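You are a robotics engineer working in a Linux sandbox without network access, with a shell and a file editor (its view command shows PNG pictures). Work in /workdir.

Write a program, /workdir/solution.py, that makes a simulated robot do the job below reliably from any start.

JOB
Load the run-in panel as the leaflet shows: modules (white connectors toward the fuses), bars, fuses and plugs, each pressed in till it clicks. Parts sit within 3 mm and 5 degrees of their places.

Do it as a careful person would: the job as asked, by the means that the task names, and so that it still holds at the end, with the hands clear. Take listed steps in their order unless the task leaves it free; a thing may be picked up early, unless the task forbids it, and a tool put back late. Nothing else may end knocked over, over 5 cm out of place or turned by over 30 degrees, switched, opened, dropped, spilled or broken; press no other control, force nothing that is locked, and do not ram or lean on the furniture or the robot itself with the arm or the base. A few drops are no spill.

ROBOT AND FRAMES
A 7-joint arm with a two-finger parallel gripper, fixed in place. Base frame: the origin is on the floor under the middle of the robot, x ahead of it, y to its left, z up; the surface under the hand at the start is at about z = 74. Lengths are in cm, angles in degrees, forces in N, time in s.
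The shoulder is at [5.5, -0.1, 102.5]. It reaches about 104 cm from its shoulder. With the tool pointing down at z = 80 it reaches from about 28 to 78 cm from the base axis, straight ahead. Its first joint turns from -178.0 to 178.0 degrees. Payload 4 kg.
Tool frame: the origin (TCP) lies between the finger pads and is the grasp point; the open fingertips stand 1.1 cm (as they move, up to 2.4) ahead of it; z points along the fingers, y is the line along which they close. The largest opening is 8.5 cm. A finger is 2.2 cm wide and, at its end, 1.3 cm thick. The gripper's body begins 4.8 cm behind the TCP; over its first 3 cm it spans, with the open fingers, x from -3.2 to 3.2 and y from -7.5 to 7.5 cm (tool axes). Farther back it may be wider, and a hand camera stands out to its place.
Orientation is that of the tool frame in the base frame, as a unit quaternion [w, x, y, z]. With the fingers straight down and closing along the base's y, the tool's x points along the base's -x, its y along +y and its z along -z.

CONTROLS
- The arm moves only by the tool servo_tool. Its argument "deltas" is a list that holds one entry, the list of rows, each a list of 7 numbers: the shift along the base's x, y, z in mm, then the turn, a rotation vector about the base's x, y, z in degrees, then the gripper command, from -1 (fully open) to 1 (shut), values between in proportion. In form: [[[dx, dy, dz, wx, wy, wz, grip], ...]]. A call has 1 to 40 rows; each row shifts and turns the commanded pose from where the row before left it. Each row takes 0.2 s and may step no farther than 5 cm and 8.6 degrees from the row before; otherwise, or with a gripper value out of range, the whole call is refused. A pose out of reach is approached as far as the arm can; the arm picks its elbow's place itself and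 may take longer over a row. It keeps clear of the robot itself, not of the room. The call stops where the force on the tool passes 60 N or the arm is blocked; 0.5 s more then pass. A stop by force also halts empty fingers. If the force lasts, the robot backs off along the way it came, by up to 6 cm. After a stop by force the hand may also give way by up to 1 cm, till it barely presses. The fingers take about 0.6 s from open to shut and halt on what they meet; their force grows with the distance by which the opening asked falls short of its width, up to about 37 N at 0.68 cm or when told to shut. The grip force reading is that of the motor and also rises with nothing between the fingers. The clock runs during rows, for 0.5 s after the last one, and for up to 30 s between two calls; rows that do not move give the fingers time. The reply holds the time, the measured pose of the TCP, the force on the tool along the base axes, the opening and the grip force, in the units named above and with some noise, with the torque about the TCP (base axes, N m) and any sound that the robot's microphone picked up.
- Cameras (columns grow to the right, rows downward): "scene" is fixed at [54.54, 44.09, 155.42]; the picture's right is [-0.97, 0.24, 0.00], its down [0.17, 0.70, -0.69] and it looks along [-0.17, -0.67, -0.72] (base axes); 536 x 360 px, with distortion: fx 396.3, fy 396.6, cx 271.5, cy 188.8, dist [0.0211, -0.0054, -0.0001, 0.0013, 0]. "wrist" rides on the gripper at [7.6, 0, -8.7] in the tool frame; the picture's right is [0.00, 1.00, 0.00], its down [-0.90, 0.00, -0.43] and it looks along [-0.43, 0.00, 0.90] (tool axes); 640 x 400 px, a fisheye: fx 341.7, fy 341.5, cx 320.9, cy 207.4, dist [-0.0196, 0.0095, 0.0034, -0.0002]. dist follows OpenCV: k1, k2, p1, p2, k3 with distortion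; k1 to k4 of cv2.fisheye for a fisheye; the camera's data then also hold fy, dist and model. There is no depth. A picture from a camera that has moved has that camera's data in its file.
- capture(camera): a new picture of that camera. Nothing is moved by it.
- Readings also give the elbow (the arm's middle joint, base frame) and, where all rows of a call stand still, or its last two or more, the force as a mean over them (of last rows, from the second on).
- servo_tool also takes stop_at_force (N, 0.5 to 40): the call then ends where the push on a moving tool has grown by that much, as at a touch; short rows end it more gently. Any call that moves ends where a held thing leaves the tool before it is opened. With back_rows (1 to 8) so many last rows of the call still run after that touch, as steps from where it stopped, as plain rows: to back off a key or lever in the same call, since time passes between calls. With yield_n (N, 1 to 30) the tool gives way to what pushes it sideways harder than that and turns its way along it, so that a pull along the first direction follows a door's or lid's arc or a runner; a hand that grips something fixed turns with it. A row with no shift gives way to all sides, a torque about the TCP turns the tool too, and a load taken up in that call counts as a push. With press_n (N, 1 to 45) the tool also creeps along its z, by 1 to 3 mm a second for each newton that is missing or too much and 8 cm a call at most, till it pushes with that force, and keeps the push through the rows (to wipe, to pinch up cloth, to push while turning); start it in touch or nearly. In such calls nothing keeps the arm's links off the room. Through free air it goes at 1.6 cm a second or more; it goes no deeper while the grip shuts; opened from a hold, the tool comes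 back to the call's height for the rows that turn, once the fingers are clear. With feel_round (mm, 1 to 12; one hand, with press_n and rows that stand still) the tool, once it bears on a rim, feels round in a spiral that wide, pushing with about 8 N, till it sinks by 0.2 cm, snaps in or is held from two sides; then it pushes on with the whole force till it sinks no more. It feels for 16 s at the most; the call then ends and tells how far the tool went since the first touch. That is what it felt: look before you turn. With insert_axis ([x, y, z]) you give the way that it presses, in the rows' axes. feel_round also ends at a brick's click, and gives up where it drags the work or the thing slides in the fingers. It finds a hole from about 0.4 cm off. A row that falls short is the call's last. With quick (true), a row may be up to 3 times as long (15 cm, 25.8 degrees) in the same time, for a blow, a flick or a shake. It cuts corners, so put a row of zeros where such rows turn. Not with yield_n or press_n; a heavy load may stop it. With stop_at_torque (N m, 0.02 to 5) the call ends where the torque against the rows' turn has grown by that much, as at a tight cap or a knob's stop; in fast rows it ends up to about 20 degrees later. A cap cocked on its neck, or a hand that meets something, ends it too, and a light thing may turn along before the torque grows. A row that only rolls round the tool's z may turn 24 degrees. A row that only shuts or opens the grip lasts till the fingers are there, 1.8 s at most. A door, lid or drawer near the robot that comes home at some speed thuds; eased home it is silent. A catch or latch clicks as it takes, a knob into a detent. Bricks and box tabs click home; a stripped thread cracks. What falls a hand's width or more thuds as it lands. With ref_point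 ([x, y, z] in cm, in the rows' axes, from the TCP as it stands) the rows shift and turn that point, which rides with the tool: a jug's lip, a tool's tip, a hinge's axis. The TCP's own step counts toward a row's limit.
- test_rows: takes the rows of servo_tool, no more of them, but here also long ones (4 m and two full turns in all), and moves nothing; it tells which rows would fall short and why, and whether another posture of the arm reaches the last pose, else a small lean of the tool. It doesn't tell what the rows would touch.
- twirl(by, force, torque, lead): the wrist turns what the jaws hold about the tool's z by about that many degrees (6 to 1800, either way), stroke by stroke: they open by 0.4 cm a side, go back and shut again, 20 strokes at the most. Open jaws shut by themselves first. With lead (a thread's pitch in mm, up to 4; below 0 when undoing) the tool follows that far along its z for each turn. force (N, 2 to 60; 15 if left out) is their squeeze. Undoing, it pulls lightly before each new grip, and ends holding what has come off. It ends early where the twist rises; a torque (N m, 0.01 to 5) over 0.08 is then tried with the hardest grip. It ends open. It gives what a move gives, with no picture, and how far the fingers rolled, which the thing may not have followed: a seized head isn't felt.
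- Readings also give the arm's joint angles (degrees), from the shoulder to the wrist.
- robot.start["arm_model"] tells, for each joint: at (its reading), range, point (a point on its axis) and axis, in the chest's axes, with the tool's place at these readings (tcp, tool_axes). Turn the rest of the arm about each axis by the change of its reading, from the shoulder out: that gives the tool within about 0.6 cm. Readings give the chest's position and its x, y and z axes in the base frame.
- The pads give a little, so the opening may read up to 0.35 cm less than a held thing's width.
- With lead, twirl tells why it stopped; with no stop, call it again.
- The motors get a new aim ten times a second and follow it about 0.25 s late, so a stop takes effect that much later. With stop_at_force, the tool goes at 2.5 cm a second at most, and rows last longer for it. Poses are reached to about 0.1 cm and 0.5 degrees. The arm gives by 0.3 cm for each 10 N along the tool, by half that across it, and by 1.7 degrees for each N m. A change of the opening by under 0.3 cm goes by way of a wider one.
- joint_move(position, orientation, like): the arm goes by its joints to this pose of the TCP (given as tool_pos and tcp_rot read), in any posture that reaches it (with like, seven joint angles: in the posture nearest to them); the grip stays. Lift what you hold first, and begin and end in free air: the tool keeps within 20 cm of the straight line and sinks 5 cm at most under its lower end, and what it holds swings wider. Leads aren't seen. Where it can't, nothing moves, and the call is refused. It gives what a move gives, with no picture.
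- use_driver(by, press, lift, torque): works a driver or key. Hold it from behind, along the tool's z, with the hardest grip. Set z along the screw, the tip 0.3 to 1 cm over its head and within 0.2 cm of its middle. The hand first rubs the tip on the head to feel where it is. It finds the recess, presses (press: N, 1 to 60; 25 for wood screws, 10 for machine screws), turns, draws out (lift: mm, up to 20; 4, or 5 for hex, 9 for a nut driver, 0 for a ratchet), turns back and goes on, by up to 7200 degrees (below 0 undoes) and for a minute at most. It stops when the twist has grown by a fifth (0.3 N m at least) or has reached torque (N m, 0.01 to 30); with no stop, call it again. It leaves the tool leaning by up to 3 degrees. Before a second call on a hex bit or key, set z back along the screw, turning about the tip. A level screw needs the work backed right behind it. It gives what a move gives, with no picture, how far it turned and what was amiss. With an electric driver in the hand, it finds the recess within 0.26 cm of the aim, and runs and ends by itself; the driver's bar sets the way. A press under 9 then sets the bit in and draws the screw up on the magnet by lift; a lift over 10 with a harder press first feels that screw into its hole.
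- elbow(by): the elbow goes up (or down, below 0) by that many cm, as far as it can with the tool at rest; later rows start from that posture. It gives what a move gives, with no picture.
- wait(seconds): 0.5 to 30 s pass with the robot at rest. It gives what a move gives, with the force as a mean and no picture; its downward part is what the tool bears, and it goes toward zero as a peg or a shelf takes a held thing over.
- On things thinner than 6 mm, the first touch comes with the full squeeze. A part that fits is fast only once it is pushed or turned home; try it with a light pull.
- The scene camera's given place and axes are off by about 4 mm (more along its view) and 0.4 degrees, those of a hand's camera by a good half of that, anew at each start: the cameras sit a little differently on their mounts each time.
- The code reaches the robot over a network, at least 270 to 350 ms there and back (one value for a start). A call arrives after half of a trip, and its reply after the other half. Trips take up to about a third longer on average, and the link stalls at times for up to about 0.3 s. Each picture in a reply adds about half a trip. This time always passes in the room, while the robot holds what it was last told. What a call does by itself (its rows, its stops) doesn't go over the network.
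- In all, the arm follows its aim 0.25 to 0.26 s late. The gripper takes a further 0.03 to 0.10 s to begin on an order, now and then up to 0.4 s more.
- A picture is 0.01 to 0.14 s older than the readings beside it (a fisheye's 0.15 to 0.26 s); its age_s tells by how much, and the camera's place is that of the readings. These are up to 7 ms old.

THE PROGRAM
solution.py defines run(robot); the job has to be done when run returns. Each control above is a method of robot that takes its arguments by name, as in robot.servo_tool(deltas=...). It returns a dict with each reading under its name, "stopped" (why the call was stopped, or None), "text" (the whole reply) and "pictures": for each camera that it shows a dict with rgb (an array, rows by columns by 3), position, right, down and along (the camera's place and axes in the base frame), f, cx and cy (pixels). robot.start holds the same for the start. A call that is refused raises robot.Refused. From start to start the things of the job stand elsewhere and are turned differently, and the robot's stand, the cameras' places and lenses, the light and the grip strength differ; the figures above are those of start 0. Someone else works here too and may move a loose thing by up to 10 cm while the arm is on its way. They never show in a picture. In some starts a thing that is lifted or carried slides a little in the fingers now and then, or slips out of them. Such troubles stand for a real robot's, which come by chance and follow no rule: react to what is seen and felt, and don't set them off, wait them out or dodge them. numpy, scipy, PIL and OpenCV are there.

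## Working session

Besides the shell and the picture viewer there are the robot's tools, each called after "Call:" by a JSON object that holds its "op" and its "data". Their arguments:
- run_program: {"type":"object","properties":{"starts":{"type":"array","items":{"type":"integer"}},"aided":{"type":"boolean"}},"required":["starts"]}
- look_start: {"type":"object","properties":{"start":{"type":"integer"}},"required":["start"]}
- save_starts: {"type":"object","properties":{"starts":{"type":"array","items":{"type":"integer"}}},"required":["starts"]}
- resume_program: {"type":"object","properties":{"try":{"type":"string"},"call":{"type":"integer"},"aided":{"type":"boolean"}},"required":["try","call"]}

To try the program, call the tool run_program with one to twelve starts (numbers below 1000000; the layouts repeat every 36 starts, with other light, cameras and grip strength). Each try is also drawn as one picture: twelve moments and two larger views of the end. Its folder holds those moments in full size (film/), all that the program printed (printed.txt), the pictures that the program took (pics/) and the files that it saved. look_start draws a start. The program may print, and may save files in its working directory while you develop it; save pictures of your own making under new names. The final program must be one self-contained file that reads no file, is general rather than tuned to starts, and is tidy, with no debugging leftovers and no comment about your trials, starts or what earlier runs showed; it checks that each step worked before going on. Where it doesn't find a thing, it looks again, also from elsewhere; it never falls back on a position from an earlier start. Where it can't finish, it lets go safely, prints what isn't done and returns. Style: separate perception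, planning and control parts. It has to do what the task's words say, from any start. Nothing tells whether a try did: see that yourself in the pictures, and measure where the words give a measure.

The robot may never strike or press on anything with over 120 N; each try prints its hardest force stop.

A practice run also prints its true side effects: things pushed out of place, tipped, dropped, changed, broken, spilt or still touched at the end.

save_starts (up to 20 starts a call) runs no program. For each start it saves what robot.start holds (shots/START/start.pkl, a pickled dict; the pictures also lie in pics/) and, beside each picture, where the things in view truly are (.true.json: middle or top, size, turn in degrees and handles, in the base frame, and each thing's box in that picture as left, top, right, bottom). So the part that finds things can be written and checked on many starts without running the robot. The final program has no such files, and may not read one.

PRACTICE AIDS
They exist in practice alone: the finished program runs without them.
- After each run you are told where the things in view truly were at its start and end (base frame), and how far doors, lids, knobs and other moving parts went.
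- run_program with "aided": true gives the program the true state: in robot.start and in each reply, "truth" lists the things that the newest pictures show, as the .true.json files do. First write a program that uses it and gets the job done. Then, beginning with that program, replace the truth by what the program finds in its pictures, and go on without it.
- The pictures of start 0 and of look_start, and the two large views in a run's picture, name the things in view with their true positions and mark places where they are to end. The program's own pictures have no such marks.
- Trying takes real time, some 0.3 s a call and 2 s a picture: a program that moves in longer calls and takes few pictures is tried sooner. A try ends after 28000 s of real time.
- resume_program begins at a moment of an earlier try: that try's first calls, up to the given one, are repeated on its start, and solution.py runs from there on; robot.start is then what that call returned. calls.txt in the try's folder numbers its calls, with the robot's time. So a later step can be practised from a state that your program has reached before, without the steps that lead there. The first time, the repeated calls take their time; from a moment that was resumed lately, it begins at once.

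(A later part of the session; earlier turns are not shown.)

```bash
cd /workdir; cat src/10_geometry.py src/20_models.py src/40_fit.py
```

```text
"""Loads the run-in panel: modules, hold-down bars, fuses and plugs.

The file has five parts: geometry, models of the things, perception, planning
and control.  Lengths are in cm, angles in degrees, forces in N.  A pose is a
4 x 4 matrix that takes a thing's own frame to the base frame.
"""
import itertools
import re
from dataclasses import dataclass
from typing import NamedTuple

import cv2
import numpy as np
from scipy.optimize import linear_sum_assignment
from scipy.spatial import cKDTree
from scipy.spatial.transform import Rotation

# =============================================================================
# Geometry
# =============================================================================

X, Y, Z = np.eye(3)


def turn(rotvec):
    """The rotation matrix (or matrices) of a rotation vector in degrees."""
    return Rotation.from_rotvec(rotvec, degrees=True).as_matrix()


def rotvec_of(rotation):
    return Rotation.from_matrix(rotation).as_rotvec(degrees=True)


def pose_of(rotation=None, position=(0, 0, 0)):
    rotation = np.eye(3) if rotation is None else rotation
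    position = np.asarray(position, float)
    pose = np.zeros(np.broadcast_shapes(rotation.shape[:-2], position.shape[:-1]) + (4, 4))
    pose[..., :3, :3], pose[..., :3, 3], pose[..., 3, 3] = rotation, position, 1
    return pose


def inverse(pose):
    back = np.swapaxes(pose[..., :3, :3], -1, -2)
    return pose_of(back, -(back @ pose[..., :3, 3:])[..., 0])


def carry(pose, points):
    """Points given in a thing's frame, as the pose (or each of many) places them."""
    points = np.asarray(points, float)
    if pose.ndim == 2:
        return points @ pose[:3, :3].T + pose[:3, 3]
    if points.ndim == 1:
        return pose[..., :3, :3] @ points + pose[..., :3, 3]
    return np.swapaxes((pose[:, :3].reshape(-1, 4) @ np.c_[points, np.ones(len(points))].T).reshape(len(pose), 3, -1), 1, 2)


def shifted(pose, shift):
    moved = np.array(pose)
    moved[..., :3, 3] += shift
    return moved


def gap_between(a, b):
    """Distance and angle from one pose to another."""
    return length(a[:3, 3] - b[:3, 3]), length(rotvec_of(a[:3, :3] @ b[:3, :3].T))


def heading(vector):
    return np.degrees(np.arctan2(vector[1], vector[0]))


def angle_between(a, b):
    return np.degrees(np.arccos(np.clip(dot(unit(a), unit(b)), -1, 1)))


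def dot(a, b):
    return np.einsum("...i,...i->...", a, b)


def length(vectors):
    return np.sqrt(dot(vectors, vectors))


def unit(vectors):
    return vectors / (length(vectors)[..., None] + 1e-12)


def upended(up):
    """The least turn that brings the direction `up` to the vertical."""
    axis = np.cross(up, Z) if np.abs(up[:2]).max() > 1e-6 else X
    return turn(unit(axis) * angle_between(up, Z))


def spread(low, high, step):
    """Evenly spaced values from low to high, both included, at most step apart."""
    return np.linspace(low, high, int(np.ceil((high - low) / step - 1e-6)) + 1)


def lattice(*axes):
    return np.stack(np.meshgrid(*axes, indexing="ij"), -1).reshape(-1, len(axes))


# =============================================================================
# Models of the things, as painted boxes
# =============================================================================

def corners(spans):
    """Boxes given as (x0, x1, y0, y1, z0, z1), as pairs of their lowest and highest corners."""
    return np.array(spans, float).reshape(-1, 3, 2).transpose(0, 2, 1)


class Shape:
    """A rigid thing made of boxes (paint, x0, x1, y0, y1, z0, z1) in its own frame.

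    Its edges are sampled every `step` cm for fitting to pictures.  `solids` are
    further boxes that take up room but make no edge worth looking for.
    """

    def __init__(self, boxes, step, solids=()):
        self.paints = [box[0] for box in boxes]
        self.boxes = corners([box[1:] for box in boxes])
        self.solids = corners([box[1:] for box in boxes] + list(solids))
        self.low, self.high = self.solids[:, 0].min(0), self.solids[:, 1].max(0)
        self.centre = (self.low + self.high) / 2
        self.radius = np.linalg.norm(self.high - self.low) / 2
        self.outline = np.unique(np.vstack([lattice(*(spread(*span, 2.0) for span in box.T)) for box in self.solids
                                            if np.ptp(box, axis=0).min() > 0.09]), axis=0)
        self.edge_points, self.edge_tangents = self._sample_edges(step)
        self.surfaces = {}

    def _sample_edges(self, step):
        points, tangents = [], []
        for box, axis in itertools.product(self.boxes, range(3)):
            low, high = box[:, axis]
            if high - low < 0.3:
                continue
            count = max(1, round((high - low) / step))
            axes = list(box.T)
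            axes[axis] = low + 0.08 + (high - low - 0.16) * (np.arange(count) + 0.5) / count
            points.append(lattice(*axes))
            tangents.append(np.tile(np.eye(3)[axis], (4 * count, 1)))
        return np.vstack(points), np.vstack(tangents)

    def surface(self, step):
        """Points on the faces of all its boxes."""
        if step not in self.surfaces:
            faces = [lattice(*(span if other == axis else spread(*span, step) for other, span in enumerate(box.T)))
                     for box in self.solids for axis in range(3)]
            self.surfaces[step] = np.vstack(faces).astype(np.float32)
        return self.surfaces[step]

    def patches(self, step):
        """Its outer faces cut into small patches: their middles, their normals times their areas, their paints."""
        middles, normals, paints = [], [], []
        for (box, paint), axis, side in itertools.product(zip(self.boxes, self.paints), range(3), range(2)):
            size = box[1] - box[0]
            counts = np.where(np.arange(3) == axis, 1, np.ceil(size / step)).astype(int)
            axes = [low + span * (np.arange(count) + 0.5) / count for low, span, count in zip(box[0], size, counts)]
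            axes[axis] = box[side, axis:axis + 1]
            points, normal = lattice(*axes), np.eye(3)[axis] * (2 * side - 1)
            area = size.prod() / size[axis] / len(points)
            points = points[(self.depth(points + 0.002 * normal) < 0) & (area > 0.004)]
            middles.append(points)
            normals.append(np.tile(normal * area, (len(points), 1)))
            paints += [paint] * len(points)
        return np.vstack(middles), np.vstack(normals), np.array(paints)

    def depth(self, points):
        """How deep points lie inside the thing; below zero outside it."""
        inside = np.minimum(points[..., None, :] - self.solids[:, 0],
                            self.solids[:, 1] - points[..., None, :])
        return inside.min(-1).max(-1)


def block(paint, x, y, half_x, half_y, z0, z1):
    return (paint, x - half_x, x + half_x, y - half_y, y + half_y, z0, z1)


def decal(paint, x, y, half_x, half_y, z):
    return block(paint, x, y, half_x, half_y, z, z + 0.004)


def module_shape(colour):
    """Its +x end carries the white connector, and under that the tongue."""
    return Shape([block(colour, 0, 0, 2.3, 1.6, 0, 0.87),
                  block("pale", -0.8, 0, 1.12, 1.02, 0.87, 1.3),
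                  decal(colour, -0.8, 0, 1.02, 0.92, 1.3),
                  block("pale", 1.72, 0, 0.37, 1.0, 0.87, 1.35),
                  decal("hollow", 1.72, 0, 0.28, 0.91, 1.35),
                  block("hollow", 0.86, 0.14, 0.27, 0.37, 0.87, 0.95),
                  block("dark", 1.2, 0, 0.45, 1.05, -0.48, 0)], 0.3)


def fuse_shape(colour):
    return Shape([block(colour, 0, 0, 0.25, 0.94, 0, 1.23),
                  block("metal", 0, 0.47, 0.05, 0.23, -0.64, 0),
                  block("metal", 0, -0.47, 0.05, 0.23, -0.64, 0)], 0.14)


def plug_shape(colour):
    return Shape([block(colour, 0, 0, 0.77, 1.57, 0.03, 2.37),
                  decal("print", 0, 0, 0.27, 0.94, 2.37),
                  block("metal", 0, 0, 0.38, 0.98, -0.6, 0.03)], 0.25)


def bar_shape(_):
    return Shape([block("metal", 0, 0, 11.7, 0.69, 0, 0.8),
                  block("dark", 0, 0, 2.0, 0.59, 0.8, 1.97),
                  decal("hole", 10.8, 0, 0.27, 0.27, 0.8),
                  decal("hole", -10.8, 0, 0.27, 0.27, 0.8)], 0.45)


@dataclass(eq=False)
class Kind:
    """What the parts of one sort have in common."""

    name: str
    shape: callable     # gives the Shape for a colour
    holds: list         # per way to hold it: the axis of the jaws, the box between them, and a penalty
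    press: tuple        # the point on top where it is pressed home
    entry: float        # how far above its seat it first meets the panel
    lying: float        # about how high its colour shows as it lies on the bench
    rests: np.ndarray   # the directions of its frame that can point up as it lies, the usual one first
    stable: int         # how many of these, from the first on, it may be put down in
    cost: float = 0.7   # what the planner counts for an easy move to its seat
    symmetric: bool = True

    def twins(self, pose):
        """The poses in which it looks the same."""
        return [pose, pose @ pose_of(turn(Z * 180))][:1 + self.symmetric]


MODULE_BODY = (-2.3, 2.3, -1.6, 1.6, 0, 0.87)
BAR_HANDLE = (-2.0, 2.0, -0.59, 0.59, 0.8, 1.97)
FUSE_BODY = (-0.25, 0.25, -0.94, 0.94, 0, 1.23)
PLUG_BODY = (-0.77, 0.77, -1.57, 1.57, 0.03, 2.37)

MODULE = Kind("module", module_shape, [(1, MODULE_BODY, 0), (0, MODULE_BODY, 0.4)], (1.2, 0, 1.35), 0.5, 1.0,
              unit(np.array([(0.145, 0, 1), Y, -Y, X, -X, -Z])), 5, symmetric=False)
BAR = Kind("bar", bar_shape, [(1, BAR_HANDLE, 0), (0, BAR_HANDLE, 1.0)], (0, 0, 1.97), 1.25, 0.8, np.array([Z, Y]), 2)
FUSE = Kind("fuse", fuse_shape, [(1, FUSE_BODY, 0), (0, FUSE_BODY, 0), (2, FUSE_BODY[:4] + (-0.64, 1.23), 1.0)],
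            (0, 0, 1.23), 0.65, 0.45, np.array([X, Y, Z, -Z]), 1, cost=4.4)
PLUG = Kind("plug", plug_shape, [(0, PLUG_BODY, 0), (1, PLUG_BODY, 0.2)], (0, 0, 2.37), 0.6, 2.2,
            np.array([Z, X, Y, -Z]), 2)

# The leaflet's steps, in their order: the kind of part, and its colours.
STEPS = [(MODULE, ["green"] * 3), (MODULE, ["blue"] * 3), (MODULE, ["red"] * 3),
         (BAR, ["metal"] * 3), (FUSE, ["pink", "orange", "purple"]), (PLUG, ["white", "yellow"])]

# The panel's frame lies on the board under the middle module, x toward the fuses.
BOARD_HEIGHT = 1.4
ROWS = (-6.6, 0, 6.6)
POST_X, POST_SHOULDER = 10.8, 2.0
# Per socket: kind, middle, half size and height; then the middle and half size of its label.
SOCKETS = ([(MODULE, (x, y, 2.4, 1.7, 0.55), (x, y - 2.63, 1.39, 0.3))
            for y in ROWS for x in (-6.2, 0, 6.2)]
           + [(FUSE, (14.1, y, 0.6, 1.3, 0.76), (14.1, y - 2.18, 1.0, 0.53)) for y in ROWS]
           + [(PLUG, (18.1, y, 0.9, 1.7, 0.66), (18.1, y - 2.39, 1.42, 0.45)) for y in (-3.6, 3.6)])
PANEL = Shape(
    [block("tan", 3.8, 0, 16.37, 10.37, -0.16, 0), decal("label", 0, 9.6, 5.0, 0.62, 0)]
    + [block("dark", *body[:4], 0, body[4]) for _, body, _ in SOCKETS]
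    + [decal("label", *label, 0) for _, _, label in SOCKETS], 1.0,
    solids=[(-13.1, 20.7, -10.9, 10.9, -BOARD_HEIGHT, -0.1), (-15.3, 22.9, -1.2, 1.2, -BOARD_HEIGHT, -1.0),
            (-14.7, 22.3, -0.5, 0.5, -1.0, -0.6)]
    + [block("", x, y, 0.35, 0.35, 0, 0.25)[1:] for x in (-11.9, 19.5) for y in (-9.7, 9.7)]
    + [block("", x, y, half, half, 0, top)[1:] for x in (-POST_X, POST_X) for y in ROWS
       for half, top in ((0.6, POST_SHOULDER), (0.3, 3.2))])

# The bench: about how high it is, and in the panel's frame its extent and spots to survey it from.
BENCH_HEIGHT = 74.0
BENCH_X, BENCH_Y = (-58.0, 65.0), (-21.5, 48.0)
SURVEY_SPOTS = [(-16, -8), (-40, -6), (-38, 18), (-12, 17), (18, 17), (46, 20), (48, -4), (24, -8)]
OTHER_SPOTS = [(0, -12), (-28, -12), (-50, 4), (-48, 28), (-24, 12), (4, 8), (32, 30), (56, 30), (56, 6), (38, -12)]

# The emptied module carrier, fuse stand and bar rest.
RACKS = [Shape([block("dark", 0, 0, 9.7, 9.1, 0, 0.7)]
               + [block("dark", x, y, 2.4, 1.7, 0.7, 1.25) for x in (-6.4, 0, 6.4) for y in (-6, 0, 6)], 1.0),
         Shape([block("dark", 0, 0, 11, 2.6, 0, 0.58)]
               + [block("dark", x, 0, 0.6, 1.3, 0.58, 1.38) for x in (-9.2, -5.2, -1.2)]
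               + [block("dark", x, 0, 0.9, 1.7, 0.58, 1.33) for x in (3.65, 8.85)], 0.8),
         Shape([block("dark", 0, 0, 6.9, 3, 0, 0.4)]
               + [block("dark", x, 0, 0.6, 6.6, 0, 1.2) for x in (-7.5, 7.5)], 0.8)]

# The leaflet's frame lies at the middle of its lower edge, y up the sheet.
LEAFLET_LEAN = 61.0
LEAFLET = Shape([block("pale", 0, 15, 21, 15, -0.3, 0)], 2.0)

# ---- The hand, in the tool's frame ----

CAMERA_AT = np.array([7.6, 0, -8.7])
FULL_GAP = 8.5
PAD_HALF_WIDTH = 1.1
DOWN = np.diag([-1.0, 1.0, -1.0])


def fingertip(gap):
    """How far the fingertips stand ahead of the TCP; they swing forward as they shut."""
    return np.sqrt(5.7 ** 2 - (gap / 2 - 0.5) ** 2) - 3.2


def finger_outlines(gap):
    """Clouds of points whose outlines cover what the hand's camera sees of the fingers."""
    inner, tip = gap / 2, fingertip(gap)
    pad = np.vstack([lattice((-1.1, 1.1), (inner, inner + 0.75), (tip, tip - 3.8)),
                     lattice((-0.8, 0.8), [inner + 1.3], (tip - 0.7, tip - 3.8))])
    link = lattice((-1.4, 1.4), (inner + 0.5, inner + 2.3), (tip - 3.0, tip - 4.6))
    knuckle = lattice((-2.0, 2.0), (0.5 * inner + 0.5, inner + 3.6), (tip - 4.2, -4.8, -8.0))
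    return [cloud * [1, side, 1] for cloud in (pad, link, knuckle) for side in (-1, 1)]


def finger_boxes(gap):
    """Both fingers, as boxes that widen from the pads back to the knuckles."""
    inner, tip = gap / 2, fingertip(gap)
    boxes = []
    for half_x, y0, y1, z0, z1 in ((PAD_HALF_WIDTH, inner, inner + 1.3, tip - 3.8, tip),
                                   (0.8, inner + 1.0, inner + 1.75, tip - 3.8, tip - 1.5),
                                   (2.0, inner + 0.3, inner + 2.3, -4.8, tip - 3.8),
                                   (1.4, inner + 1.0, inner + 3.4, -4.8, tip - 4.6)):
        boxes += [("dark", -half_x, half_x, y0, y1, z0, z1), ("dark", -half_x, half_x, -y1, -y0, z0, z1)]
    return boxes


PALM_BOXES = [block("dark", 0, 0, 3.2, 3.8, -7.8, -4.8), block("dark", 0, 0, 2.0, 7.5, -10.5, -4.8)]
WRIST_BOXES = [block("dark", 0, 0, 4.3, 4.3, -14, -7.8), block("dark", -5.0, 0, 1.5, 2.0, -14, -8),
               block("dark", 8.0, 0, 2.2, 1.8, -13, -7.8), block("pale", 5.5, 0, 3.0, 4.8, -19, -13.5),
               block("pale", 0, 0, 4.8, 4.8, -25, -14), block("pale", 0, 0, 6.0, 6.0, -36, -25)]


# =============================================================================
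# Perception: fitting the edges of a shape to pictures
# =============================================================================

# Paints that stand out from whatever lies behind them.
DISTINCT = set(HUES) | {"dark"}


class Edges:
    """The edges that a shape shows to one view at a pose, and the paints on both their sides."""

    def __init__(self, shape, pose, view, hidden=None):
        self.view = view
        eye = carry(inverse(pose), view.eye)
        points, tangents = shape.edge_points, shape.edge_tangents
        rays = unit(points - eye)
        keep = (view.shows(view.project(carry(pose, points))) & (np.abs(dot(rays, tangents)) < 0.95)
                & (cast(shape.boxes, eye, rays)[0] > length(points - eye) - 0.02))
        if hidden is not None:
            keep[keep] = ~hidden(view, carry(pose, points[keep]))
        points, tangents, rays = points[keep], tangents[keep], rays[keep]
        across = unit(np.cross(tangents, rays)) * 0.6 / view.lens.focal[0]
        (_, box_a, face_a), (_, box_b, face_b) = (cast(shape.boxes, eye, rays + side * across) for side in (-1, 1))
        names = np.array(shape.paints + [""])
        real = (names[box_a] != names[box_b]) | (face_a != face_b) & (box_a >= 0)
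        self.points, self.tangents = points[real], tangents[real]
        self.sides = names[box_a][real], names[box_b][real]
        # An edge between two faces of one paint may be too faint to see.
        self.worth = np.where(self.sides[0] == self.sides[1], 0.35, 1.0)

    def measure(self, pose, reach):
        """Looks across each edge, `reach` pixels each way, for the step that suits it best.

        Sets `offsets` (pixels from each edge to its step), `merit` (how much the step is to be
        trusted) and `gains` (pixels that the edge moves that way per cm along each base axis).
        """
        view, self.places = self.view, carry(pose, self.points)
        pixels, slopes = view.slopes(self.places)
        along = unit(np.einsum("ni,nij->nj", self.tangents @ pose[:3, :3].T, slopes))
        normals = along[:, ::-1] * [1, -1]
        self.gains = dot(slopes, normals[:, None])
        offsets = np.arange(-np.ceil(reach) - 2, np.ceil(reach) + 2.01, 0.5)
        line = pixels[:, None] + offsets[:, None] * normals[:, None]
        interpolation = cv2.INTER_CUBIC if reach <= 2 else cv2.INTER_LINEAR
        profile = sum(view.colours(line + side * along[:, None], interpolation) for side in (-0.7, 0.7)) / 2
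        slope = length(profile[:, 4:] - profile[:, :-4]) / 2
        before, step, after = slope[:, :-2], slope[:, 1:-1], slope[:, 2:]
        place = offsets[3:-3] + 0.25 * np.clip((before - after) / (before - 2 * step + after - 1e-9), -1, 1)
        peaks = np.nonzero((step >= before) & (step > after))
        merit = np.zeros(step.shape)
        merit[peaks] = (step[peaks] / (step[peaks] + 0.04) * np.exp(-2 * (place[peaks] / reach) ** 2)
                        * self._suits(profile[:, :-6][peaks], peaks[0], 0) * self._suits(profile[:, 6:][peaks], peaks[0], 1)
                        * view.shows(line[:, 3:-3][peaks]))
        best = np.arange(len(pixels)), merit.argmax(1)
        self.offsets, self.merit = place[best], merit[best]
        return self

    def _suits(self, colours, rows, side):
        """How well the colours on one side of these edges go with what should be there."""
        own, other, tints = self.sides[side], self.sides[1 - side], Tints(colours)
        suits = np.ones(len(rows))
        for name in set(own) - {""}:
            suits = np.where((own == name)[rows], 0.1 + 0.9 * tints(name), suits)
        for name in set(other) & DISTINCT:
            suits = np.where(((other == name) & (own == ""))[rows], 1 - 0.8 * tints(name), suits)
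        return suits

    def response(self, frame):
        """Pixels that each edge moves per cm along, and per degree about, the axes of a frame."""
        levers = np.cross(self.places - frame[:3, 3], self.gains)
        return np.hstack([self.gains @ frame[:3, :3], np.radians(levers @ frame[:3, :3])])


def nudged(pose, step):
    """The pose after a small shift and turn (six numbers) in its own frame."""
    return pose @ pose_of(turn(step[3:]), step[:3])


def solve(edges, responses, reaches, step, spreads):
    """Robust least squares: carries a step on to put the edges where they were found, within about `spreads`."""
    scales = np.concatenate([np.full(len(e.points), reach / 2) for e, reach in zip(edges, reaches)])
    slopes, offsets = np.vstack(responses) / scales[:, None], np.concatenate([e.offsets for e in edges]) / scales
    merit, change = np.concatenate([e.merit * e.worth for e in edges]), np.zeros(len(step))
    for _ in range(6):
        weight = merit / (1 + 4 * (offsets - slopes @ change) ** 2)
        normal = slopes.T @ (slopes * weight[:, None]) + np.diag(np.power(spreads, -2.0))
        change = np.linalg.solve(normal, slopes.T @ (weight * offsets) - step / np.square(spreads))
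    return step + change


def support(shape, pose, views, hidden=None):
    """The share of the shape's edges that the views bear out at this pose."""
    edges = [Edges(shape, pose, view, hidden).measure(pose, 2.0) for view in views]
    return sum(e.merit @ e.worth for e in edges) / (sum(e.worth.sum() for e in edges) + 5)


def fit(shape, pose, views, spreads, reach=0.6, hidden=None, axes=None):
    """The pose near the given one at which the shape's edges lie on those in the views.

    `spreads` tells how far it may be off along and about each of the `axes` (its own, if none are
    given), `reach` how many cm an edge may be off at first.
    """
    frame = pose_of(pose[:3, :3] if axes is None else axes, carry(pose, shape.centre))
    relative, step = inverse(frame) @ pose, np.zeros(6)
    for shares in ((1, 0.7, 0.45), (0.25, 0.12, 0)) if reach > 0.25 else ((1, 0.5, 0),):
        edges = [Edges(shape, pose, view, hidden) for view in views]
        for share in shares:
            reaches = [max(2.0, share * reach * view.scale_at(frame[:3, 3])) for view in views]
            responses = [e.measure(pose, r).response(nudged(frame, step)) for e, r in zip(edges, reaches)]
            step = solve(edges, responses, reaches, step, spreads)
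            pose = nudged(frame, step) @ relative
    return pose


def calibrate(panel, views):
    """The level panel's pose and the hand camera's mount, from views of the panel from different sides."""
    spreads = (2, 2, 1, 0.003, 0.003, 3, 0.4, 0.4, 0.4, 0.5, 0.5, 0.5)
    step = np.zeros(12)
    for reach in (12, 9, 6, 4, 3, 2, 2):
        pose = nudged(panel, step[:6])
        for view in views:
            view.remount(nudged(np.eye(4), step[6:]))
        edges = [Edges(PANEL, pose, view).measure(pose, reach) for view in views]
        responses = [np.hstack([e.response(pose), -e.response(e.view.pose)]) for e in edges]
        step = solve(edges, responses, [reach] * len(views), step, spreads)
    for view in views:
        view.remount(nudged(np.eye(4), step[6:]))
    return nudged(panel, step[:6]), nudged(np.eye(4), step[6:])
```

```bash
cd /workdir; cat dev/t30.py; cat dev/evs.py dev/hooks.py dev/x_log.py dev/lg.sh; cat dev/t19.py
```

```text
from evs import *
rows=[]
for run in sorted(glob.glob('runs/'+sys.argv[1]+'_start*')):
    ev=[e for e in events(run) if e['tag']=='inhand' and (len(sys.argv)<3 or e['kind']==sys.argv[2])]; _,vs=all_views(run)
    for e in ev:
        v=vs[e['n']]; v.remount(e['mount']); p=Part(KINDS[e['kind']],e['colour'])
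        new,sh=in_hand(p,e['prior'],v); out=[]
        for q in (e['pose'],new):
            p.pose=q
            try: d,dy,dt,t=compare(p,v.truth)
            except Exception: d=None; break
            out.append((d,dy,dt,support(p.shape,q,[v])))
        if d is None or length(d)>3: continue
        rows.append((e['kind'],*out[0][0],*out[1][0]))
        if max(length(o[0]) for o in out)>.25 or gap_between(e['pose'],new)[0]>.1 or gap_between(e['pose'],new)[1]>2 or sh<.3: print(run[9:],e['n'],p.name,' -> '.join(f'{o[0].round(2)} y{o[1]:.0f} t{o[2]:.0f} sh{o[3]:.2f}' for o in out),'tilt',t['tilt'])
for k in KINDS:
    a=np.array([r[1:] for r in rows if r[0]==k]); 
    if len(a): print(k,len(a),a.mean(0).round(2),a.std(0).round(2))
from ds import *
def events(run): return list(records(run+'/ev.pkl'))
def all_views(run,mount=None):
    vs={}; n=-1
    for name,k,r in records(run+'/rec.pkl'):
        n+=1
        if isinstance(r,str): continue
        if name=='start': start=r; cam=inverse(pose_r(r))@camera_pose(r['pictures']['wrist'])
        if 'tool_pos' in r: last=r
        if name=='capture' and k['camera']=='wrist': vs[n]=View(r['pictures']['wrist'],camera_pose(r['pictures']['wrist'])@inverse(cam),last['finger_gap'],mount); vs[n].truth=r.get('truth')
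    return start,vs
KINDS={k.name:k for k in (MODULE,BAR,FUSE,PLUG)}
def world_at(run,n):
    start=next(records(run+'/rec.pkl'))[2]; e=[e for e in events(run) if e['tag']=='world' and e['n']<=n][-1]; K=Kinematics(start)
    W=World(e['panel'],[],e['leaflet'],K.shoulder); W.racks=[(RACKS[i],q) for i,q in e['racks']]; W.ground=bare_terrain(W.panel,K.shoulder).plus([(LEAFLET,W.leaflet)]+W.racks)
    for p,q in zip(W.parts,e['poses']): p.pose=q
    return start,W,K,e
def calls(run): return list(records(run+'/rec.pkl'))
"""Wraps the program's functions so that a run logs what it saw and decided (dev only)."""
import sys, traceback, numpy as np, time, pickle, builtins, resource
def install(G,R):
    np.set_printoptions(suppress=True,precision=2,linewidth=200)
    ev=open('ev.pkl','ab'); S={}
    def rel(a,b):
        d=G['inverse'](a)@b; return f"{d[:3,3].round(2)} {G['rotvec_of'](d[:3,:3]).round(1)}"
    def loc(p):
        W=S.get('W'); return (G['carry'](G['inverse'](W.panel),p)).round(1) if W else p
    def dump(tag,part,pose,view,**k): pickle.dump(dict(tag=tag,n=getattr(view,'n',None),kind=part.kind.name,colour=part.colour,pose=pose,mount=G['inverse'](view.given)@view.pose,**k),ev); ev.flush()
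    def wrap(owner,name,after=None,before=None):
        f=owner[name] if isinstance(owner,dict) else getattr(owner,name)
        def g(*a,**k):
            b=before(*a,**k) if before else None; t=time.process_time(); r=f(*a,**k)
            if after: after(r,b,time.process_time()-t,*a,**k)
            return r
        owner.__setitem__(name,g) if isinstance(owner,dict) else setattr(owner,name,g)
    def tag(r,b,t,*a,**k): r.n=R.n
    wrap(G['Arm'],'photo',tag)
    def searched(r,b,t,W,views,*a):
        S['W']=W; R.say(f'  SEARCH {t:.0f}s',[(p.name,loc(p.centre()).tolist()) if p.pose is not None else 'LOST '+p.name for p in b] if len(b)<8 else ['LOST '+p.name for p in b if p.pose is None])
        for p in b:
            if p.pose is not None and len(b)<8: dump('found',p,p.pose,p.views[0])
    wrap(G['World'],'search',searched,lambda W,*a:[p for p in W.parts if p.pose is None])
    def confirmed(r,b,t,W,p,v):
        sh=G['support'](p.shape,p.pose,[v]); R.say(f'  CONFIRM {p.name} {r} {rel(b,p.pose)} share {sh:.2f} up {p.pose[2,:3].round(2)} {t:.1f}s'); dump('confirm' if r else 'NOconfirm',p,p.pose,v)
    wrap(G['World'],'confirm',confirmed,lambda W,p,v:p.pose)
    def planned(m,b,t,P,parts,seats,hand=None):
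        pickle.dump(dict(tag='world',n=R.n,panel=P.world.panel,leaflet=P.world.leaflet,racks=[(G['RACKS'].index(a),q) for a,q in P.world.racks],poses=[p.pose for p in P.world.parts],colour=parts[0].colour,seats=[s.pose for s in seats],hand=hand),ev); ev.flush()
        if m is None: return R.say(f'  PLAN none {parts[0].name} {t:.1f}s')
        lean=[round(float(G['angle_between']((q@m.grasp)[:3,2],-G['Z']))) for q in (m.part.pose,m.goal)]
        R.say(f'  PLAN {m.part.name} at {loc(m.part.centre())} -> {"seat" if m.seat else "ASIDE"} {loc(m.goal[:3,3])} cost {m.cost:.1f} w {m.width:.1f} spare {m.spare} lean {lean} {t:.1f}s')
    wrap(G['Planner'],'next_move',planned)
    def held(r,b,t,p,pose,v):
        ax=v.tool[:3,:3]; c=p.shape.centre
        R.say(f"  INHAND {p.name} share {r[1]:.2f} d {((G['carry'](r[0],c)-G['carry'](pose,c))@ax).round(2)} rot {(G['rotvec_of'](r[0][:3,:3]@pose[:3,:3].T)@ax).round(1)}"); dump('inhand',p,r[0],v,prior=pose)
    wrap(G,'in_hand',held)
    def sits(r,b,t,W,p,views):
        seat=p.pose; q=G['fit'](p.shape,seat,views,(.3,.3,.05,1,1,4),.3); R.say(f"  SITS {p.name} {r} {rel(seat,q)} share {G['support'](p.shape,q,views):.2f}"); dump('sits' if r else 'NOsits',p,seat,views[0])
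    wrap(G['World'],'sits',sits)
    def inserted(r,b,t,H,m): R.say(f"  INSERTED {m.part.name} {rel(m.goal,H.arm.pose@G['inverse'](m.grasp))} {H.arm.clicked} {H.arm.latches}")
    wrap(G['Handler'],'insert',inserted)
    def say(*a):
        R.say('  PRINT',*a); builtins.print(*a); e=sys.exc_info()[1]
        if e is not None and not isinstance(e,G['Trouble']): R.say(traceback.format_exc())
    G['print']=say
def finish(R): R.say(f'END cpu {time.process_time():.0f}s mem {resource.getrusage(0).ru_maxrss/1e3:.0f}MB real {time.time()-R.t0:.0f}s')


# ---- development logging ----
import sys, time, pickle, traceback; sys.path.insert(0,'/workdir/dev')
from rec import Rec
import hooks
_run = run
def run(robot):
    robot = Rec(robot); hooks.install(globals(), robot)
    try: _run(robot)
    except Exception:
        robot.say(traceback.format_exc()); raise
    finally: hooks.finish(robot)
#!/bin/bash
# lg.sh run_start from to
f=/workdir/runs/${1%_*}_start${1#*_}/log.txt
awk -v a="$2" -v b="$3" '/^#/{n=substr($1,2)+0} n>=a&&n<=b' $f | grep -v "capture" | sed 's/.stops so far[^N]*N., *//; s/ ..stops so far[^N]*N..//; s/stopped in row/STOP/; s/: the force on the tool changed.*//; s/ t=[0-9.]*//; s/.mean force.*//; s/stop_at_force/f/; s/joint \[[-0-9, ]*\]/joint/' | cut -c1-${4:-150}
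from ds import *
for a in sys.argv[1:]:
    s,name=a.split(':'); s=int(s)
    st,W,vs,tr=world(s); P=Planner(W,Kinematics(st))
    for p in W.parts:
        if p.colour==name: break
        p.pose=None
    t=time.time(); d=P.drag(p); I=inverse(W.panel)
    print(a,carry(I,p.centre()),d and (carry(I@d.tool,Z*fingertip(0)),heading((I@d.tool)[:3,0]),I[:3,:3]@d.shift),time.time()-t)
```

```bash
cd /workdir; grep -n "CONFIRM\|SEARCH\|PRINT" runs/013_start29/log.txt | cut -c1-170 | tail -22; cat dev/show.py; cat src/30_view.py
```

```text
97:  CONFIRM green module False [0. 0. 0.] [0. 0. 0.] share 0.27 up [ 0.14 -0.    0.99] 0.8s
102:  SEARCH 2s [('green module', [-45.6, 4.1, -0.6])]
106:  CONFIRM green module False [0. 0. 0.] [0. 0. 0.] share 0.29 up [ 0.14 -0.    0.99] 1.1s
111:  SEARCH 2s [('green module', [-45.7, 4.1, -0.6])]
115:  CONFIRM green module False [0. 0. 0.] [0. 0. 0.] share 0.33 up [ 0.14 -0.    0.99] 0.9s
120:  SEARCH 2s [('green module', [-45.6, 4.1, -0.6])]
124:  CONFIRM green module False [0. 0. 0.] [0. 0. 0.] share 0.32 up [ 0.14 -0.    0.99] 0.7s
129:  SEARCH 2s [('green module', [-45.7, 4.1, -0.6])]
133:  CONFIRM green module False [0. 0. 0.] [0. 0. 0.] share 0.28 up [ 0.14 -0.    0.99] 0.8s
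138:  SEARCH 2s [('green module', [-45.7, 4.1, -0.6])]
142:  CONFIRM green module False [0. 0. 0.] [0. 0. 0.] share 0.28 up [ 0.14 -0.    0.99] 1.1s
147:  SEARCH 1s [('green module', [-45.7, 4.1, -0.6])]
151:  CONFIRM green module False [0. 0. 0.] [0. 0. 0.] share 0.22 up [0.14 0.   0.99] 0.9s
156:  SEARCH 1s [('green module', [-45.6, 4.2, -0.6])]
160:  CONFIRM green module False [0. 0. 0.] [0. 0. 0.] share 0.33 up [ 0.14 -0.    0.99] 0.8s
165:  SEARCH 2s [('green module', [-45.7, 4.1, -0.6])]
169:  CONFIRM green module False [0. 0. 0.] [0. 0. 0.] share 0.31 up [ 0.14 -0.    0.99] 0.9s
174:  SEARCH 1s [('green module', [-45.7, 4.1, -0.6])]
178:  CONFIRM green module False [0. 0. 0.] [0. 0. 0.] share 0.26 up [ 0.14 -0.    0.99] 0.7s
183:  SEARCH 2s [('green module', [-45.7, 4.2, -0.6])]
184:  PRINT Stopped: green module: it wasn't found
186:  PRINT Not done: green module, green module, green module, blue module, blue module, blue module, red module, red module, red module, bar, bar, bar, pink fuse, orang
"""show.py run:n[,n..] ... : overlays of the events nearest before call n; prints truth comparison"""
from evs import *
ims=[]
for a in sys.argv[1:]:
    r,ns=a.split(':'); run=glob.glob(f'runs/{r.split("_")[0]}_start{r.split("_")[1]}')[0]; ev=[e for e in events(run) if e['tag']!='world' and e['n']]; _,vs=all_views(run)
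    for n in map(int,ns.split(',')):
        e=[e for e in ev if e['n']<=n][-1]; v=vs[e['n']]; v.remount(e['mount']); p=Part(KINDS[e['kind']],e['colour']); p.pose=e['pose']
        size=float(os.environ.get('SIZE',28 if p.kind is BAR else 5 if p.kind is FUSE else 9))
        try: d,dy,dt,t=compare(p,v.truth); o=f'd {d.round(2)} yaw {dy:.1f} tilt {dt:.1f} (true tilt {t["tilt"]})'
        except Exception as x: o=''
        print(r,e['n'],e['tag'],p.name,'up',p.pose[2,:3].round(2),o)
        ims.append(label(draw(v,[(p.shape,p.pose)],size=size,n=300),f'{r} #{e["n"]} {e["tag"]}'))
        if os.environ.get('RAW'): ims.append(draw(v,[],p.centre(),size=size,n=300))
tile(ims,6,'v/a.png')
# =============================================================================
# Perception: pictures
# =============================================================================

# Per paint: hue, how far the hue may stray, and the least saturation.
HUES = {"red": (357, 15, 0.35), "green": (148, 35, 0.3), "blue": (218, 22, 0.35),
        "pink": (337, 16, 0.17), "orange": (19, 10, 0.42), "purple": (274, 24, 0.27),
        "yellow": (51, 10, 0.42), "tan": (36, 11, 0.33)}
# Per paint without a hue: how much brighter than the bench it is, at the least and for certain.
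COLOURLESS = {"white": (1.05, 1.3), "metal": (0.98, 1.2)}


def ramp(values, low, high):
    return np.clip((values - low) / (high - low), 0, 1)


class Tints:
    """Tells how well an array of colours goes with each paint, from 0 to 1."""

    def __init__(self, colours):
        hsv = cv2.cvtColor(np.float32(colours).reshape(1, -1, 3), cv2.COLOR_RGB2HSV) if colours.size else colours
        self.hue, self.saturation, self.value = np.moveaxis(hsv.reshape(colours.shape), -1, 0)

    def __call__(self, paint):
        hue, saturation, value = self.hue, self.saturation, self.value
        if paint in HUES:
            middle, width, least = HUES[paint]
            # Glare makes a colour brighter and paler.
            least = least * (1 - 0.55 * ramp(value, 0.9, 1.3))
            return (ramp(np.abs((hue - middle + 180) % 360 - 180), 1.4 * width, 0.8 * width)
                    * ramp(saturation, 0.6 * least, 1.2 * least) * ramp(value * saturation, 0.05, 0.12))
        neutral = ramp(saturation, 0.42, 0.22)
        if paint == "dark":
            return ramp(value, 0.72, 0.52) * ramp(value * saturation, 0.22, 0.12)
        if paint == "white":
            return neutral * ramp(value, 0.55, 0.75)
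        if paint == "pale":
            return ramp(saturation, 0.6, 0.3) * ramp(value, 0.4, 0.65)
        if paint == "metal":
            return neutral * ramp(value, 0.3, 0.5)
        if paint in ("hollow", "hole", "print"):
            return ramp(value, 1.1, 0.75)
        return np.ones_like(value)


def lookup(image, pixels, interpolation=cv2.INTER_LINEAR):
    """The image's values at an array of (column, row) places; zero outside it."""
    count = pixels.size // 2
    width = max(1, min(count, 4096))
    rows = -(-max(count, 1) // width)
    places = np.zeros((rows * width, 2), np.float32)
    places[:count] = pixels.reshape(-1, 2)
    values = cv2.remap(image, places.reshape(rows, width, 2), None, interpolation)
    return values.reshape((-1,) + image.shape[2:])[:count].reshape(pixels.shape[:-1] + image.shape[2:])


def cast(boxes, origin, rays):
    """Per ray: the distance to the first box that it meets, that box and the axis of the face."""
    slope = 1 / np.where(np.abs(rays) < 1e-9, 1e-9, rays).T[:, :, None]
    a, b = ((boxes[:, side] - origin).T[:, None] * slope for side in (0, 1))
    enter = np.minimum(a, b)
    near = enter.max(0)
    near[(near > np.maximum(a, b).min(0)) | (near < 0)] = np.inf
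    first = np.arange(len(rays)), near.argmin(1)
    return near[first], np.where(np.isfinite(near[first]), first[1], -1), enter[:, first[0], first[1]].argmax(0)


class Lens:
    """Maps between a camera's own frame and its pixels."""

    def __init__(self, picture):
        self.focal = np.array([picture["f"], picture.get("fy", picture["f"])])
        self.middle = np.array([picture["cx"], picture["cy"]])
        self.dist = np.array(picture.get("dist", np.zeros(5)), float)
        self.fisheye = picture.get("model") == "fisheye"
        self.size = np.array(picture["rgb"].shape[1::-1])

    def project(self, points):
        x, y, depth = points[..., 0], points[..., 1], points[..., 2]
        if self.fisheye:
            k1, k2, k3, k4 = self.dist
            radius = np.sqrt(x * x + y * y) + 1e-9
            angle = np.minimum(np.arctan2(radius, depth), 1.5)
            square = angle * angle
            factor = angle / radius * (1 + square * (k1 + square * (k2 + square * (k3 + square * k4))))
            x, y = x * factor, y * factor
        else:
            k1, k2, p1, p2, k3 = self.dist
            x, y = (np.clip(side / np.maximum(depth, 1e-3), -1.5, 1.5) for side in (x, y))
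            square = x * x + y * y
            factor = 1 + square * (k1 + square * (k2 + square * k3)) + 2 * (p2 * x + p1 * y)
            x, y = x * factor + p2 * square, y * factor + p1 * square
        return np.stack([x * self.focal[0] + self.middle[0], y * self.focal[1] + self.middle[1]], -1)

    def rays(self, pixels):
        matrix = np.array([[self.focal[0], 0, self.middle[0]], [0, self.focal[1], self.middle[1]], Z])
        undistort = cv2.fisheye.undistortPoints if self.fisheye else cv2.undistortPoints
        plane = undistort(np.array(pixels, float).reshape(-1, 1, 2), matrix, self.dist)[:, 0]
        return unit(np.c_[plane, np.ones(len(plane))]).reshape(np.shape(pixels)[:-1] + (3,))


def camera_pose(picture):
    axes = np.array([picture[name] for name in ("right", "down", "along")], float).T
    return pose_of(Rotation.from_matrix(axes).as_matrix(), picture["position"])


class View:
    """One picture and the place of its camera.

    A view of the hand's camera also has the tool's pose and the fingers' gap.
    `mount` is the correction that calibration has found for the camera's given place.
    """

    def __init__(self, picture, tool=None, gap=FULL_GAP, mount=None):
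        self.given, self.lens, self.tool, self.gap = camera_pose(picture), Lens(picture), tool, gap
        self.rgb = np.ascontiguousarray(picture["rgb"][..., :3])
        self.grey = self._bench_colour()
        self.backdrop = self._bench_light()
        self.remount(np.eye(4) if mount is None else mount)

    def remount(self, mount):
        self.pose = self.given @ mount
        self.eye = self.pose[:3, 3]
        self.room = self._unmasked()

    def _bench_colour(self):
        pixels = self.rgb[::4, ::4].reshape(-1, 3).astype(np.float32) + 1
        light = pixels.mean(1)
        grey = (np.ptp(pixels, axis=1) < 0.25 * light) & (light > 0.55 * np.percentile(light, 85))
        if grey.mean() < 0.03:
            return np.full(3, np.percentile(light, 75), np.float32)
        return np.median(pixels[grey] / light[grey, None], 0) * np.median(light[grey])

    def _bench_light(self):
        """How bright the bare bench is across the picture, at an eighth of its size."""
        tints = Tints(cv2.resize(self.rgb, None, fx=1 / 8, fy=1 / 8, interpolation=cv2.INTER_AREA) / self.grey)
        light = 1.0
        for slack in (0.3, 0.18, 0.12):
            bare = np.float32((tints.saturation < 0.12) & (np.abs(tints.value / light - 1) < slack)) + 1e-3
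            light = cv2.GaussianBlur(bare * np.maximum(tints.value, 0.75), (0, 0), 4) / cv2.GaussianBlur(bare, (0, 0), 4)
        return light

    def _unmasked(self):
        """One where the picture shows the room, zero on the fingers and at its border."""
        mask = np.zeros(self.rgb.shape[:2], np.uint8)
        mask[3:-3, 3:-3] = 1
        for cloud in finger_outlines(self.gap) if self.tool is not None else []:
            outline = cv2.convexHull(np.round(self.project(carry(self.tool, cloud))).astype(np.int32))
            cv2.fillConvexPoly(mask, outline, 0)
            cv2.polylines(mask, [outline], True, 0, 3)
        return mask

    def project(self, points):
        return self.lens.project((points - self.eye) @ self.pose[:3, :3])

    def slopes(self, points):
        """The pixels of points, and how they change with each of a point's coordinates."""
        pixels = self.project(points[..., None, :] + np.vstack([np.zeros(3), 0.01 * np.eye(3)]))
        return pixels[..., 0, :], (pixels[..., 1:, :] - pixels[..., :1, :]) / 0.01

    def rays(self, pixels):
        return self.lens.rays(pixels) @ self.pose[:3, :3].T

    def on_plane(self, pixels, height):
        rays = self.rays(pixels)
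        return self.eye + rays * (height - self.eye[2]) / np.minimum(rays[..., 2:], -1e-3)

    def scale_at(self, point):
        """Pixels per cm there."""
        return self.lens.focal[0] / length(point - self.eye)

    def shows(self, pixels):
        return lookup(self.room, pixels, cv2.INTER_NEAREST) > 0

    def colours(self, pixels, interpolation=cv2.INTER_LINEAR):
        """White-balanced colours, with the bench at a brightness of about one."""
        return lookup(self.rgb, pixels, interpolation) / self.grey

    def evidence(self, paint, pixels):
        """From -1 to 1, whether these pixels show a paint; white and metal count where they outshine the bench."""
        tints = Tints(self.colours(pixels))
        if paint not in COLOURLESS:
            return 2 * tints(paint) - 1
        shine = tints.value / np.maximum(lookup(self.backdrop, (pixels + 0.5) / 8 - 0.5), 0.75)
        return 2 * ramp(shine, *COLOURLESS[paint]) * ramp(tints.saturation, 0.35, 0.2) - 1
```

```bash
cd /workdir; for k in module bar fuse plug; do echo $k INHAND $(cat runs/01[23]_start*/log.txt | grep "INHAND.*$k" | sed 's/.*share \([-0-9.]*\).*/\1/' | sort -n | head -8) "|" SITS $(cat runs/01[23]_start*/log.txt | grep "SITS.*$k" | sed 's/.*share \([-0-9.]*\).*/\1/' | sort -n | head -8) "| CONF" $(cat runs/01[23]_start*/log.txt | grep "CONFIRM.*$k True" | sed 's/.*share \([-0-9.]*\).*/\1/' | sort -n | head -8); done; grep -c "CONFIRM.*False" runs/01[23]_start*/log.txt | tr '\n' ' '; cat dev/t36.py | head -20
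```

```text
module INHAND 0.29 0.32 0.33 0.36 0.36 0.37 0.37 0.38 | SITS 0.36 0.41 0.45 0.47 0.47 0.47 0.48 0.48 | CONF 0.39 0.40 0.41 0.42 0.42 0.42 0.43 0.43
bar INHAND 0.52 0.56 0.57 0.58 0.59 0.59 0.59 0.59 | SITS 0.62 0.63 0.65 0.65 0.65 0.66 0.66 0.66 | CONF 0.41 0.49 0.53 0.57 0.57 0.58 0.59 0.60
fuse INHAND 0.17 0.25 0.34 0.34 0.34 0.35 0.35 0.36 | SITS 0.23 0.24 0.24 0.26 0.26 0.27 0.27 0.27 | CONF 0.38 0.49 0.49 0.51 0.51 0.52 0.53 0.53
plug INHAND 0.27 0.32 0.36 0.36 0.36 0.37 0.42 0.45 | SITS 0.31 0.40 0.50 0.58 0.59 0.60 0.60 0.61 | CONF 0.43 0.43 0.44 0.46 0.47 0.47 0.47 0.48
runs/012_start1/log.txt:2 runs/012_start17/log.txt:1 runs/012_start25/log.txt:0 runs/012_start26/log.txt:0 runs/012_start27/log.txt:1 runs/012_start4/log.txt:0 runs/012_start6/log.txt:0 runs/012_start7/log.txt:4 runs/013_start28/log.txt:0 runs/013_start29/log.txt:16 runs/013_start30/log.txt:1 runs/013_start31/log.txt:0 runs/013_start32/log.txt:0 runs/013_start33/log.txt:1 runs/013_start34/log.txt:1 runs/013_start35/log.txt:0 runs/013_start7/log.txt:1 """true slides in hand"""
from evs import *
cnt=0
for run in sorted(glob.glob('runs/'+sys.argv[1]+'_start*')):
    ev=[e for e in events(run) if e['tag']=='inhand']; _,vs=all_views(run)
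    for e in ev:
        v=vs[e['n']]; p=Part(KINDS[e['kind']],e['colour']); p.pose=e['prior']
        try: d,dy,dt,t=compare(p,v.truth)
        except Exception: continue
        if length(d)>3 or abs(dt)>90: continue
        cnt+=1; p.pose=e['pose']; d2,dy2,dt2,_=compare(p,v.truth); ax=v.tool[:3,:3]
        if length(d)>.3 or abs(dt)>7 or abs(dy)>5: print(run[5:8],run[14:],e['n'],p.name,'slide(tool)',(-d@ax).round(2),'g',(-Z@ax).round(1),f'yaw {-dy:.0f} tilt {-dt:.0f} | after fit',(-d2@ax).round(2),f'yaw {-dy2:.0f} tilt {-dt2:.0f}')
print(cnt)
```

```bash
cd /workdir; OMP_NUM_THREADS=1 python3 dev/t36.py '01[23]' 2>&1 | cut -c1-190
```

```text
012 1 269 red module slide(tool) [-0.17  0.06  0.26] g [0. 0. 1.] yaw -0 tilt 3 | after fit [-0.18  0.06  0.23] yaw -0 tilt 2
012 25 341 pink fuse slide(tool) [-0.14  0.02 -0.1 ] g [0. 0. 1.] yaw 88 tilt 0 | after fit [ 0.01  0.   -0.1 ] yaw 88 tilt 0
012 25 423 orange fuse slide(tool) [-0.07  0.01 -0.03] g [ 0. -0.  1.] yaw 88 tilt -0 | after fit [ 0.06 -0.05 -0.03] yaw 88 tilt 1
012 25 482 orange fuse slide(tool) [ 0.06 -0.04 -0.16] g [ 0. -0.  1.] yaw -81 tilt 0 | after fit [ 0.1  -0.01 -0.16] yaw -81 tilt -0
012 25 539 purple fuse slide(tool) [-0.08  0.02 -0.07] g [ 0. -0.  1.] yaw 89 tilt -0 | after fit [ 0.01  0.   -0.07] yaw 89 tilt -1
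012 26 38 green module slide(tool) [0.07 0.04 0.36] g [-0. -0.  1.] yaw -0 tilt 1 | after fit [-0.16  0.01  0.34] yaw -0 tilt -1
012 26 43 green module slide(tool) [-0.18 -0.05  0.34] g [ 0. -0.  1.] yaw -0 tilt 3 | after fit [ 0.4   0.01 -0.45] yaw -0 tilt -2
012 26 380 orange fuse slide(tool) [0.19 0.04 0.02] g [-0.  0.  1.] yaw -10 tilt 0 | after fit [0.07 0.06 0.01] yaw -10 tilt 1
012 26 424 purple fuse slide(tool) [ 0.04  0.01 -0.2 ] g [-0.1 -0.   1. ] yaw -86 tilt 0 | after fit [ 0.13  0.01 -0.2 ] yaw -86 tilt 1
012 27 103 green module slide(tool) [ 0.2   0.06 -0.29] g [-0. -0.  1.] yaw -0 tilt 1 | after fit [ 0.33 -0.01 -0.31] yaw -0 tilt -0
012 4 336 pink fuse slide(tool) [ 0.05 -0.07  0.11] g [-0.4 -0.   0.9] yaw -75 tilt -1 | after fit [-0.06 -0.08  0.11] yaw -75 tilt -2
012 4 430 purple fuse slide(tool) [ 0.14  0.   -0.13] g [0.1 0.  1. ] yaw -88 tilt 0 | after fit [ 0.23 -0.04 -0.13] yaw -88 tilt -1
012 6 358 pink fuse slide(tool) [ 0.06  0.07 -0.16] g [0. 0. 1.] yaw -89 tilt -0 | after fit [ 0.17 -0.02 -0.16] yaw -89 tilt -1
012 6 420 orange fuse slide(tool) [ 0.08 -0.04 -0.14] g [ 0. -0.  1.] yaw -87 tilt 0 | after fit [ 0.18 -0.02 -0.14] yaw -87 tilt -0
012 6 462 purple fuse slide(tool) [ 0.08 -0.03 -0.1 ] g [-0. -0.  1.] yaw -84 tilt -0 | after fit [ 0.12  0.01 -0.1 ] yaw -84 tilt -2
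012 7 92 green module slide(tool) [-0.    0.06 -0.03] g [ 0.4 -0.   0.9] yaw -37 tilt -1 | after fit [ 0.03  0.   -0.02] yaw -37 tilt -0
012 7 696 orange fuse slide(tool) [-0.01  0.08  0.09] g [-0.4 -0.   0.9] yaw 23 tilt -3 | after fit [-0.03  0.06  0.08] yaw 23 tilt -4
012 7 746 purple fuse slide(tool) [-0.04 -0.   -0.15] g [ 0. -0.  1.] yaw -77 tilt -0 | after fit [-0.01 -0.01 -0.16] yaw -77 tilt -2
013 28 367 purple fuse slide(tool) [ 0.08  0.05 -0.05] g [ 0. -0.  1.] yaw 82 tilt -0 | after fit [ 0.05  0.01 -0.05] yaw 82 tilt 1
013 30 368 pink fuse slide(tool) [-0.02 -0.11 -0.02] g [-0.  0.  1.] yaw 75 tilt 0 | after fit [ 0.07 -0.13 -0.02] yaw 75 tilt 1
013 30 419 orange fuse slide(tool) [ 0.04 -0.03  0.02] g [-0.  0.  1.] yaw 7 tilt 0 | after fit [ 0.64 -0.04 -0.95] yaw 8 tilt -0
013 30 487 purple fuse slide(tool) [-0.06  0.03 -0.12] g [0. 0. 1.] yaw -70 tilt 1 | after fit [ 0.02  0.02 -0.12] yaw -70 tilt 2
013 30 557 yellow plug slide(tool) [ 0.   -0.03  0.56] g [0. 0. 1.] yaw -0 tilt 2 | after fit [ 0.26 -0.01 -0.55] yaw 0 tilt -33
013 31 370 orange fuse slide(tool) [ 0.12  0.09 -0.03] g [ 0. -0.  1.] yaw -84 tilt 0 | after fit [ 0.06  0.05 -0.03] yaw -84 tilt -4
013 32 376 orange fuse slide(tool) [ 0.01  0.13 -0.08] g [-0.  0.  1.] yaw 87 tilt -0 | after fit [ 0.03  0.08 -0.08] yaw 87 tilt -3
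013 33 394 pink fuse slide(tool) [-0.01  0.01 -0.07] g [0. 0. 1.] yaw 88 tilt 0 | after fit [ 0.04 -0.01 -0.07] yaw 88 tilt -3
013 33 432 pink fuse slide(tool) [-0.05  0.04 -0.04] g [0. 0. 1.] yaw -87 tilt -0 | after fit [ 0.06  0.06 -0.04] yaw -87 tilt -1
013 33 480 orange fuse slide(tool) [ 0.02  0.03 -0.06] g [-0. -0.  1.] yaw -85 tilt -0 | after fit [ 0.09  0.01 -0.06] yaw -85 tilt -2
013 33 525 purple fuse slide(tool) [0.08 0.   0.  ] g [-0.  0.  1.] yaw -90 tilt -0 | after fit [ 0.06 -0.02  0.  ] yaw -90 tilt -2
013 34 346 orange fuse slide(tool) [-0.07 -0.02 -0.02] g [0. 0. 1.] yaw -89 tilt -0 | after fit [ 0.06  0.01 -0.02] yaw -89 tilt 4
013 35 352 pink fuse slide(tool) [-0.09  0.04 -0.07] g [ 0.4 -0.   0.9] yaw 89 tilt -0 | after fit [ 0.03  0.03 -0.07] yaw 89 tilt -2
013 7 428 orange fuse slide(tool) [-0.01  0.03  0.05] g [-0.5  0.   0.9] yaw 12 tilt -2 | after fit [-0.01  0.    0.05] yaw 12 tilt -2
013 7 480 purple fuse slide(tool) [ 0.01 -0.03 -0.07] g [ 0. -0.  1.] yaw 90 tilt -0 | after fit [ 0.12 -0.06 -0.07] yaw 90 tilt -1
332
```

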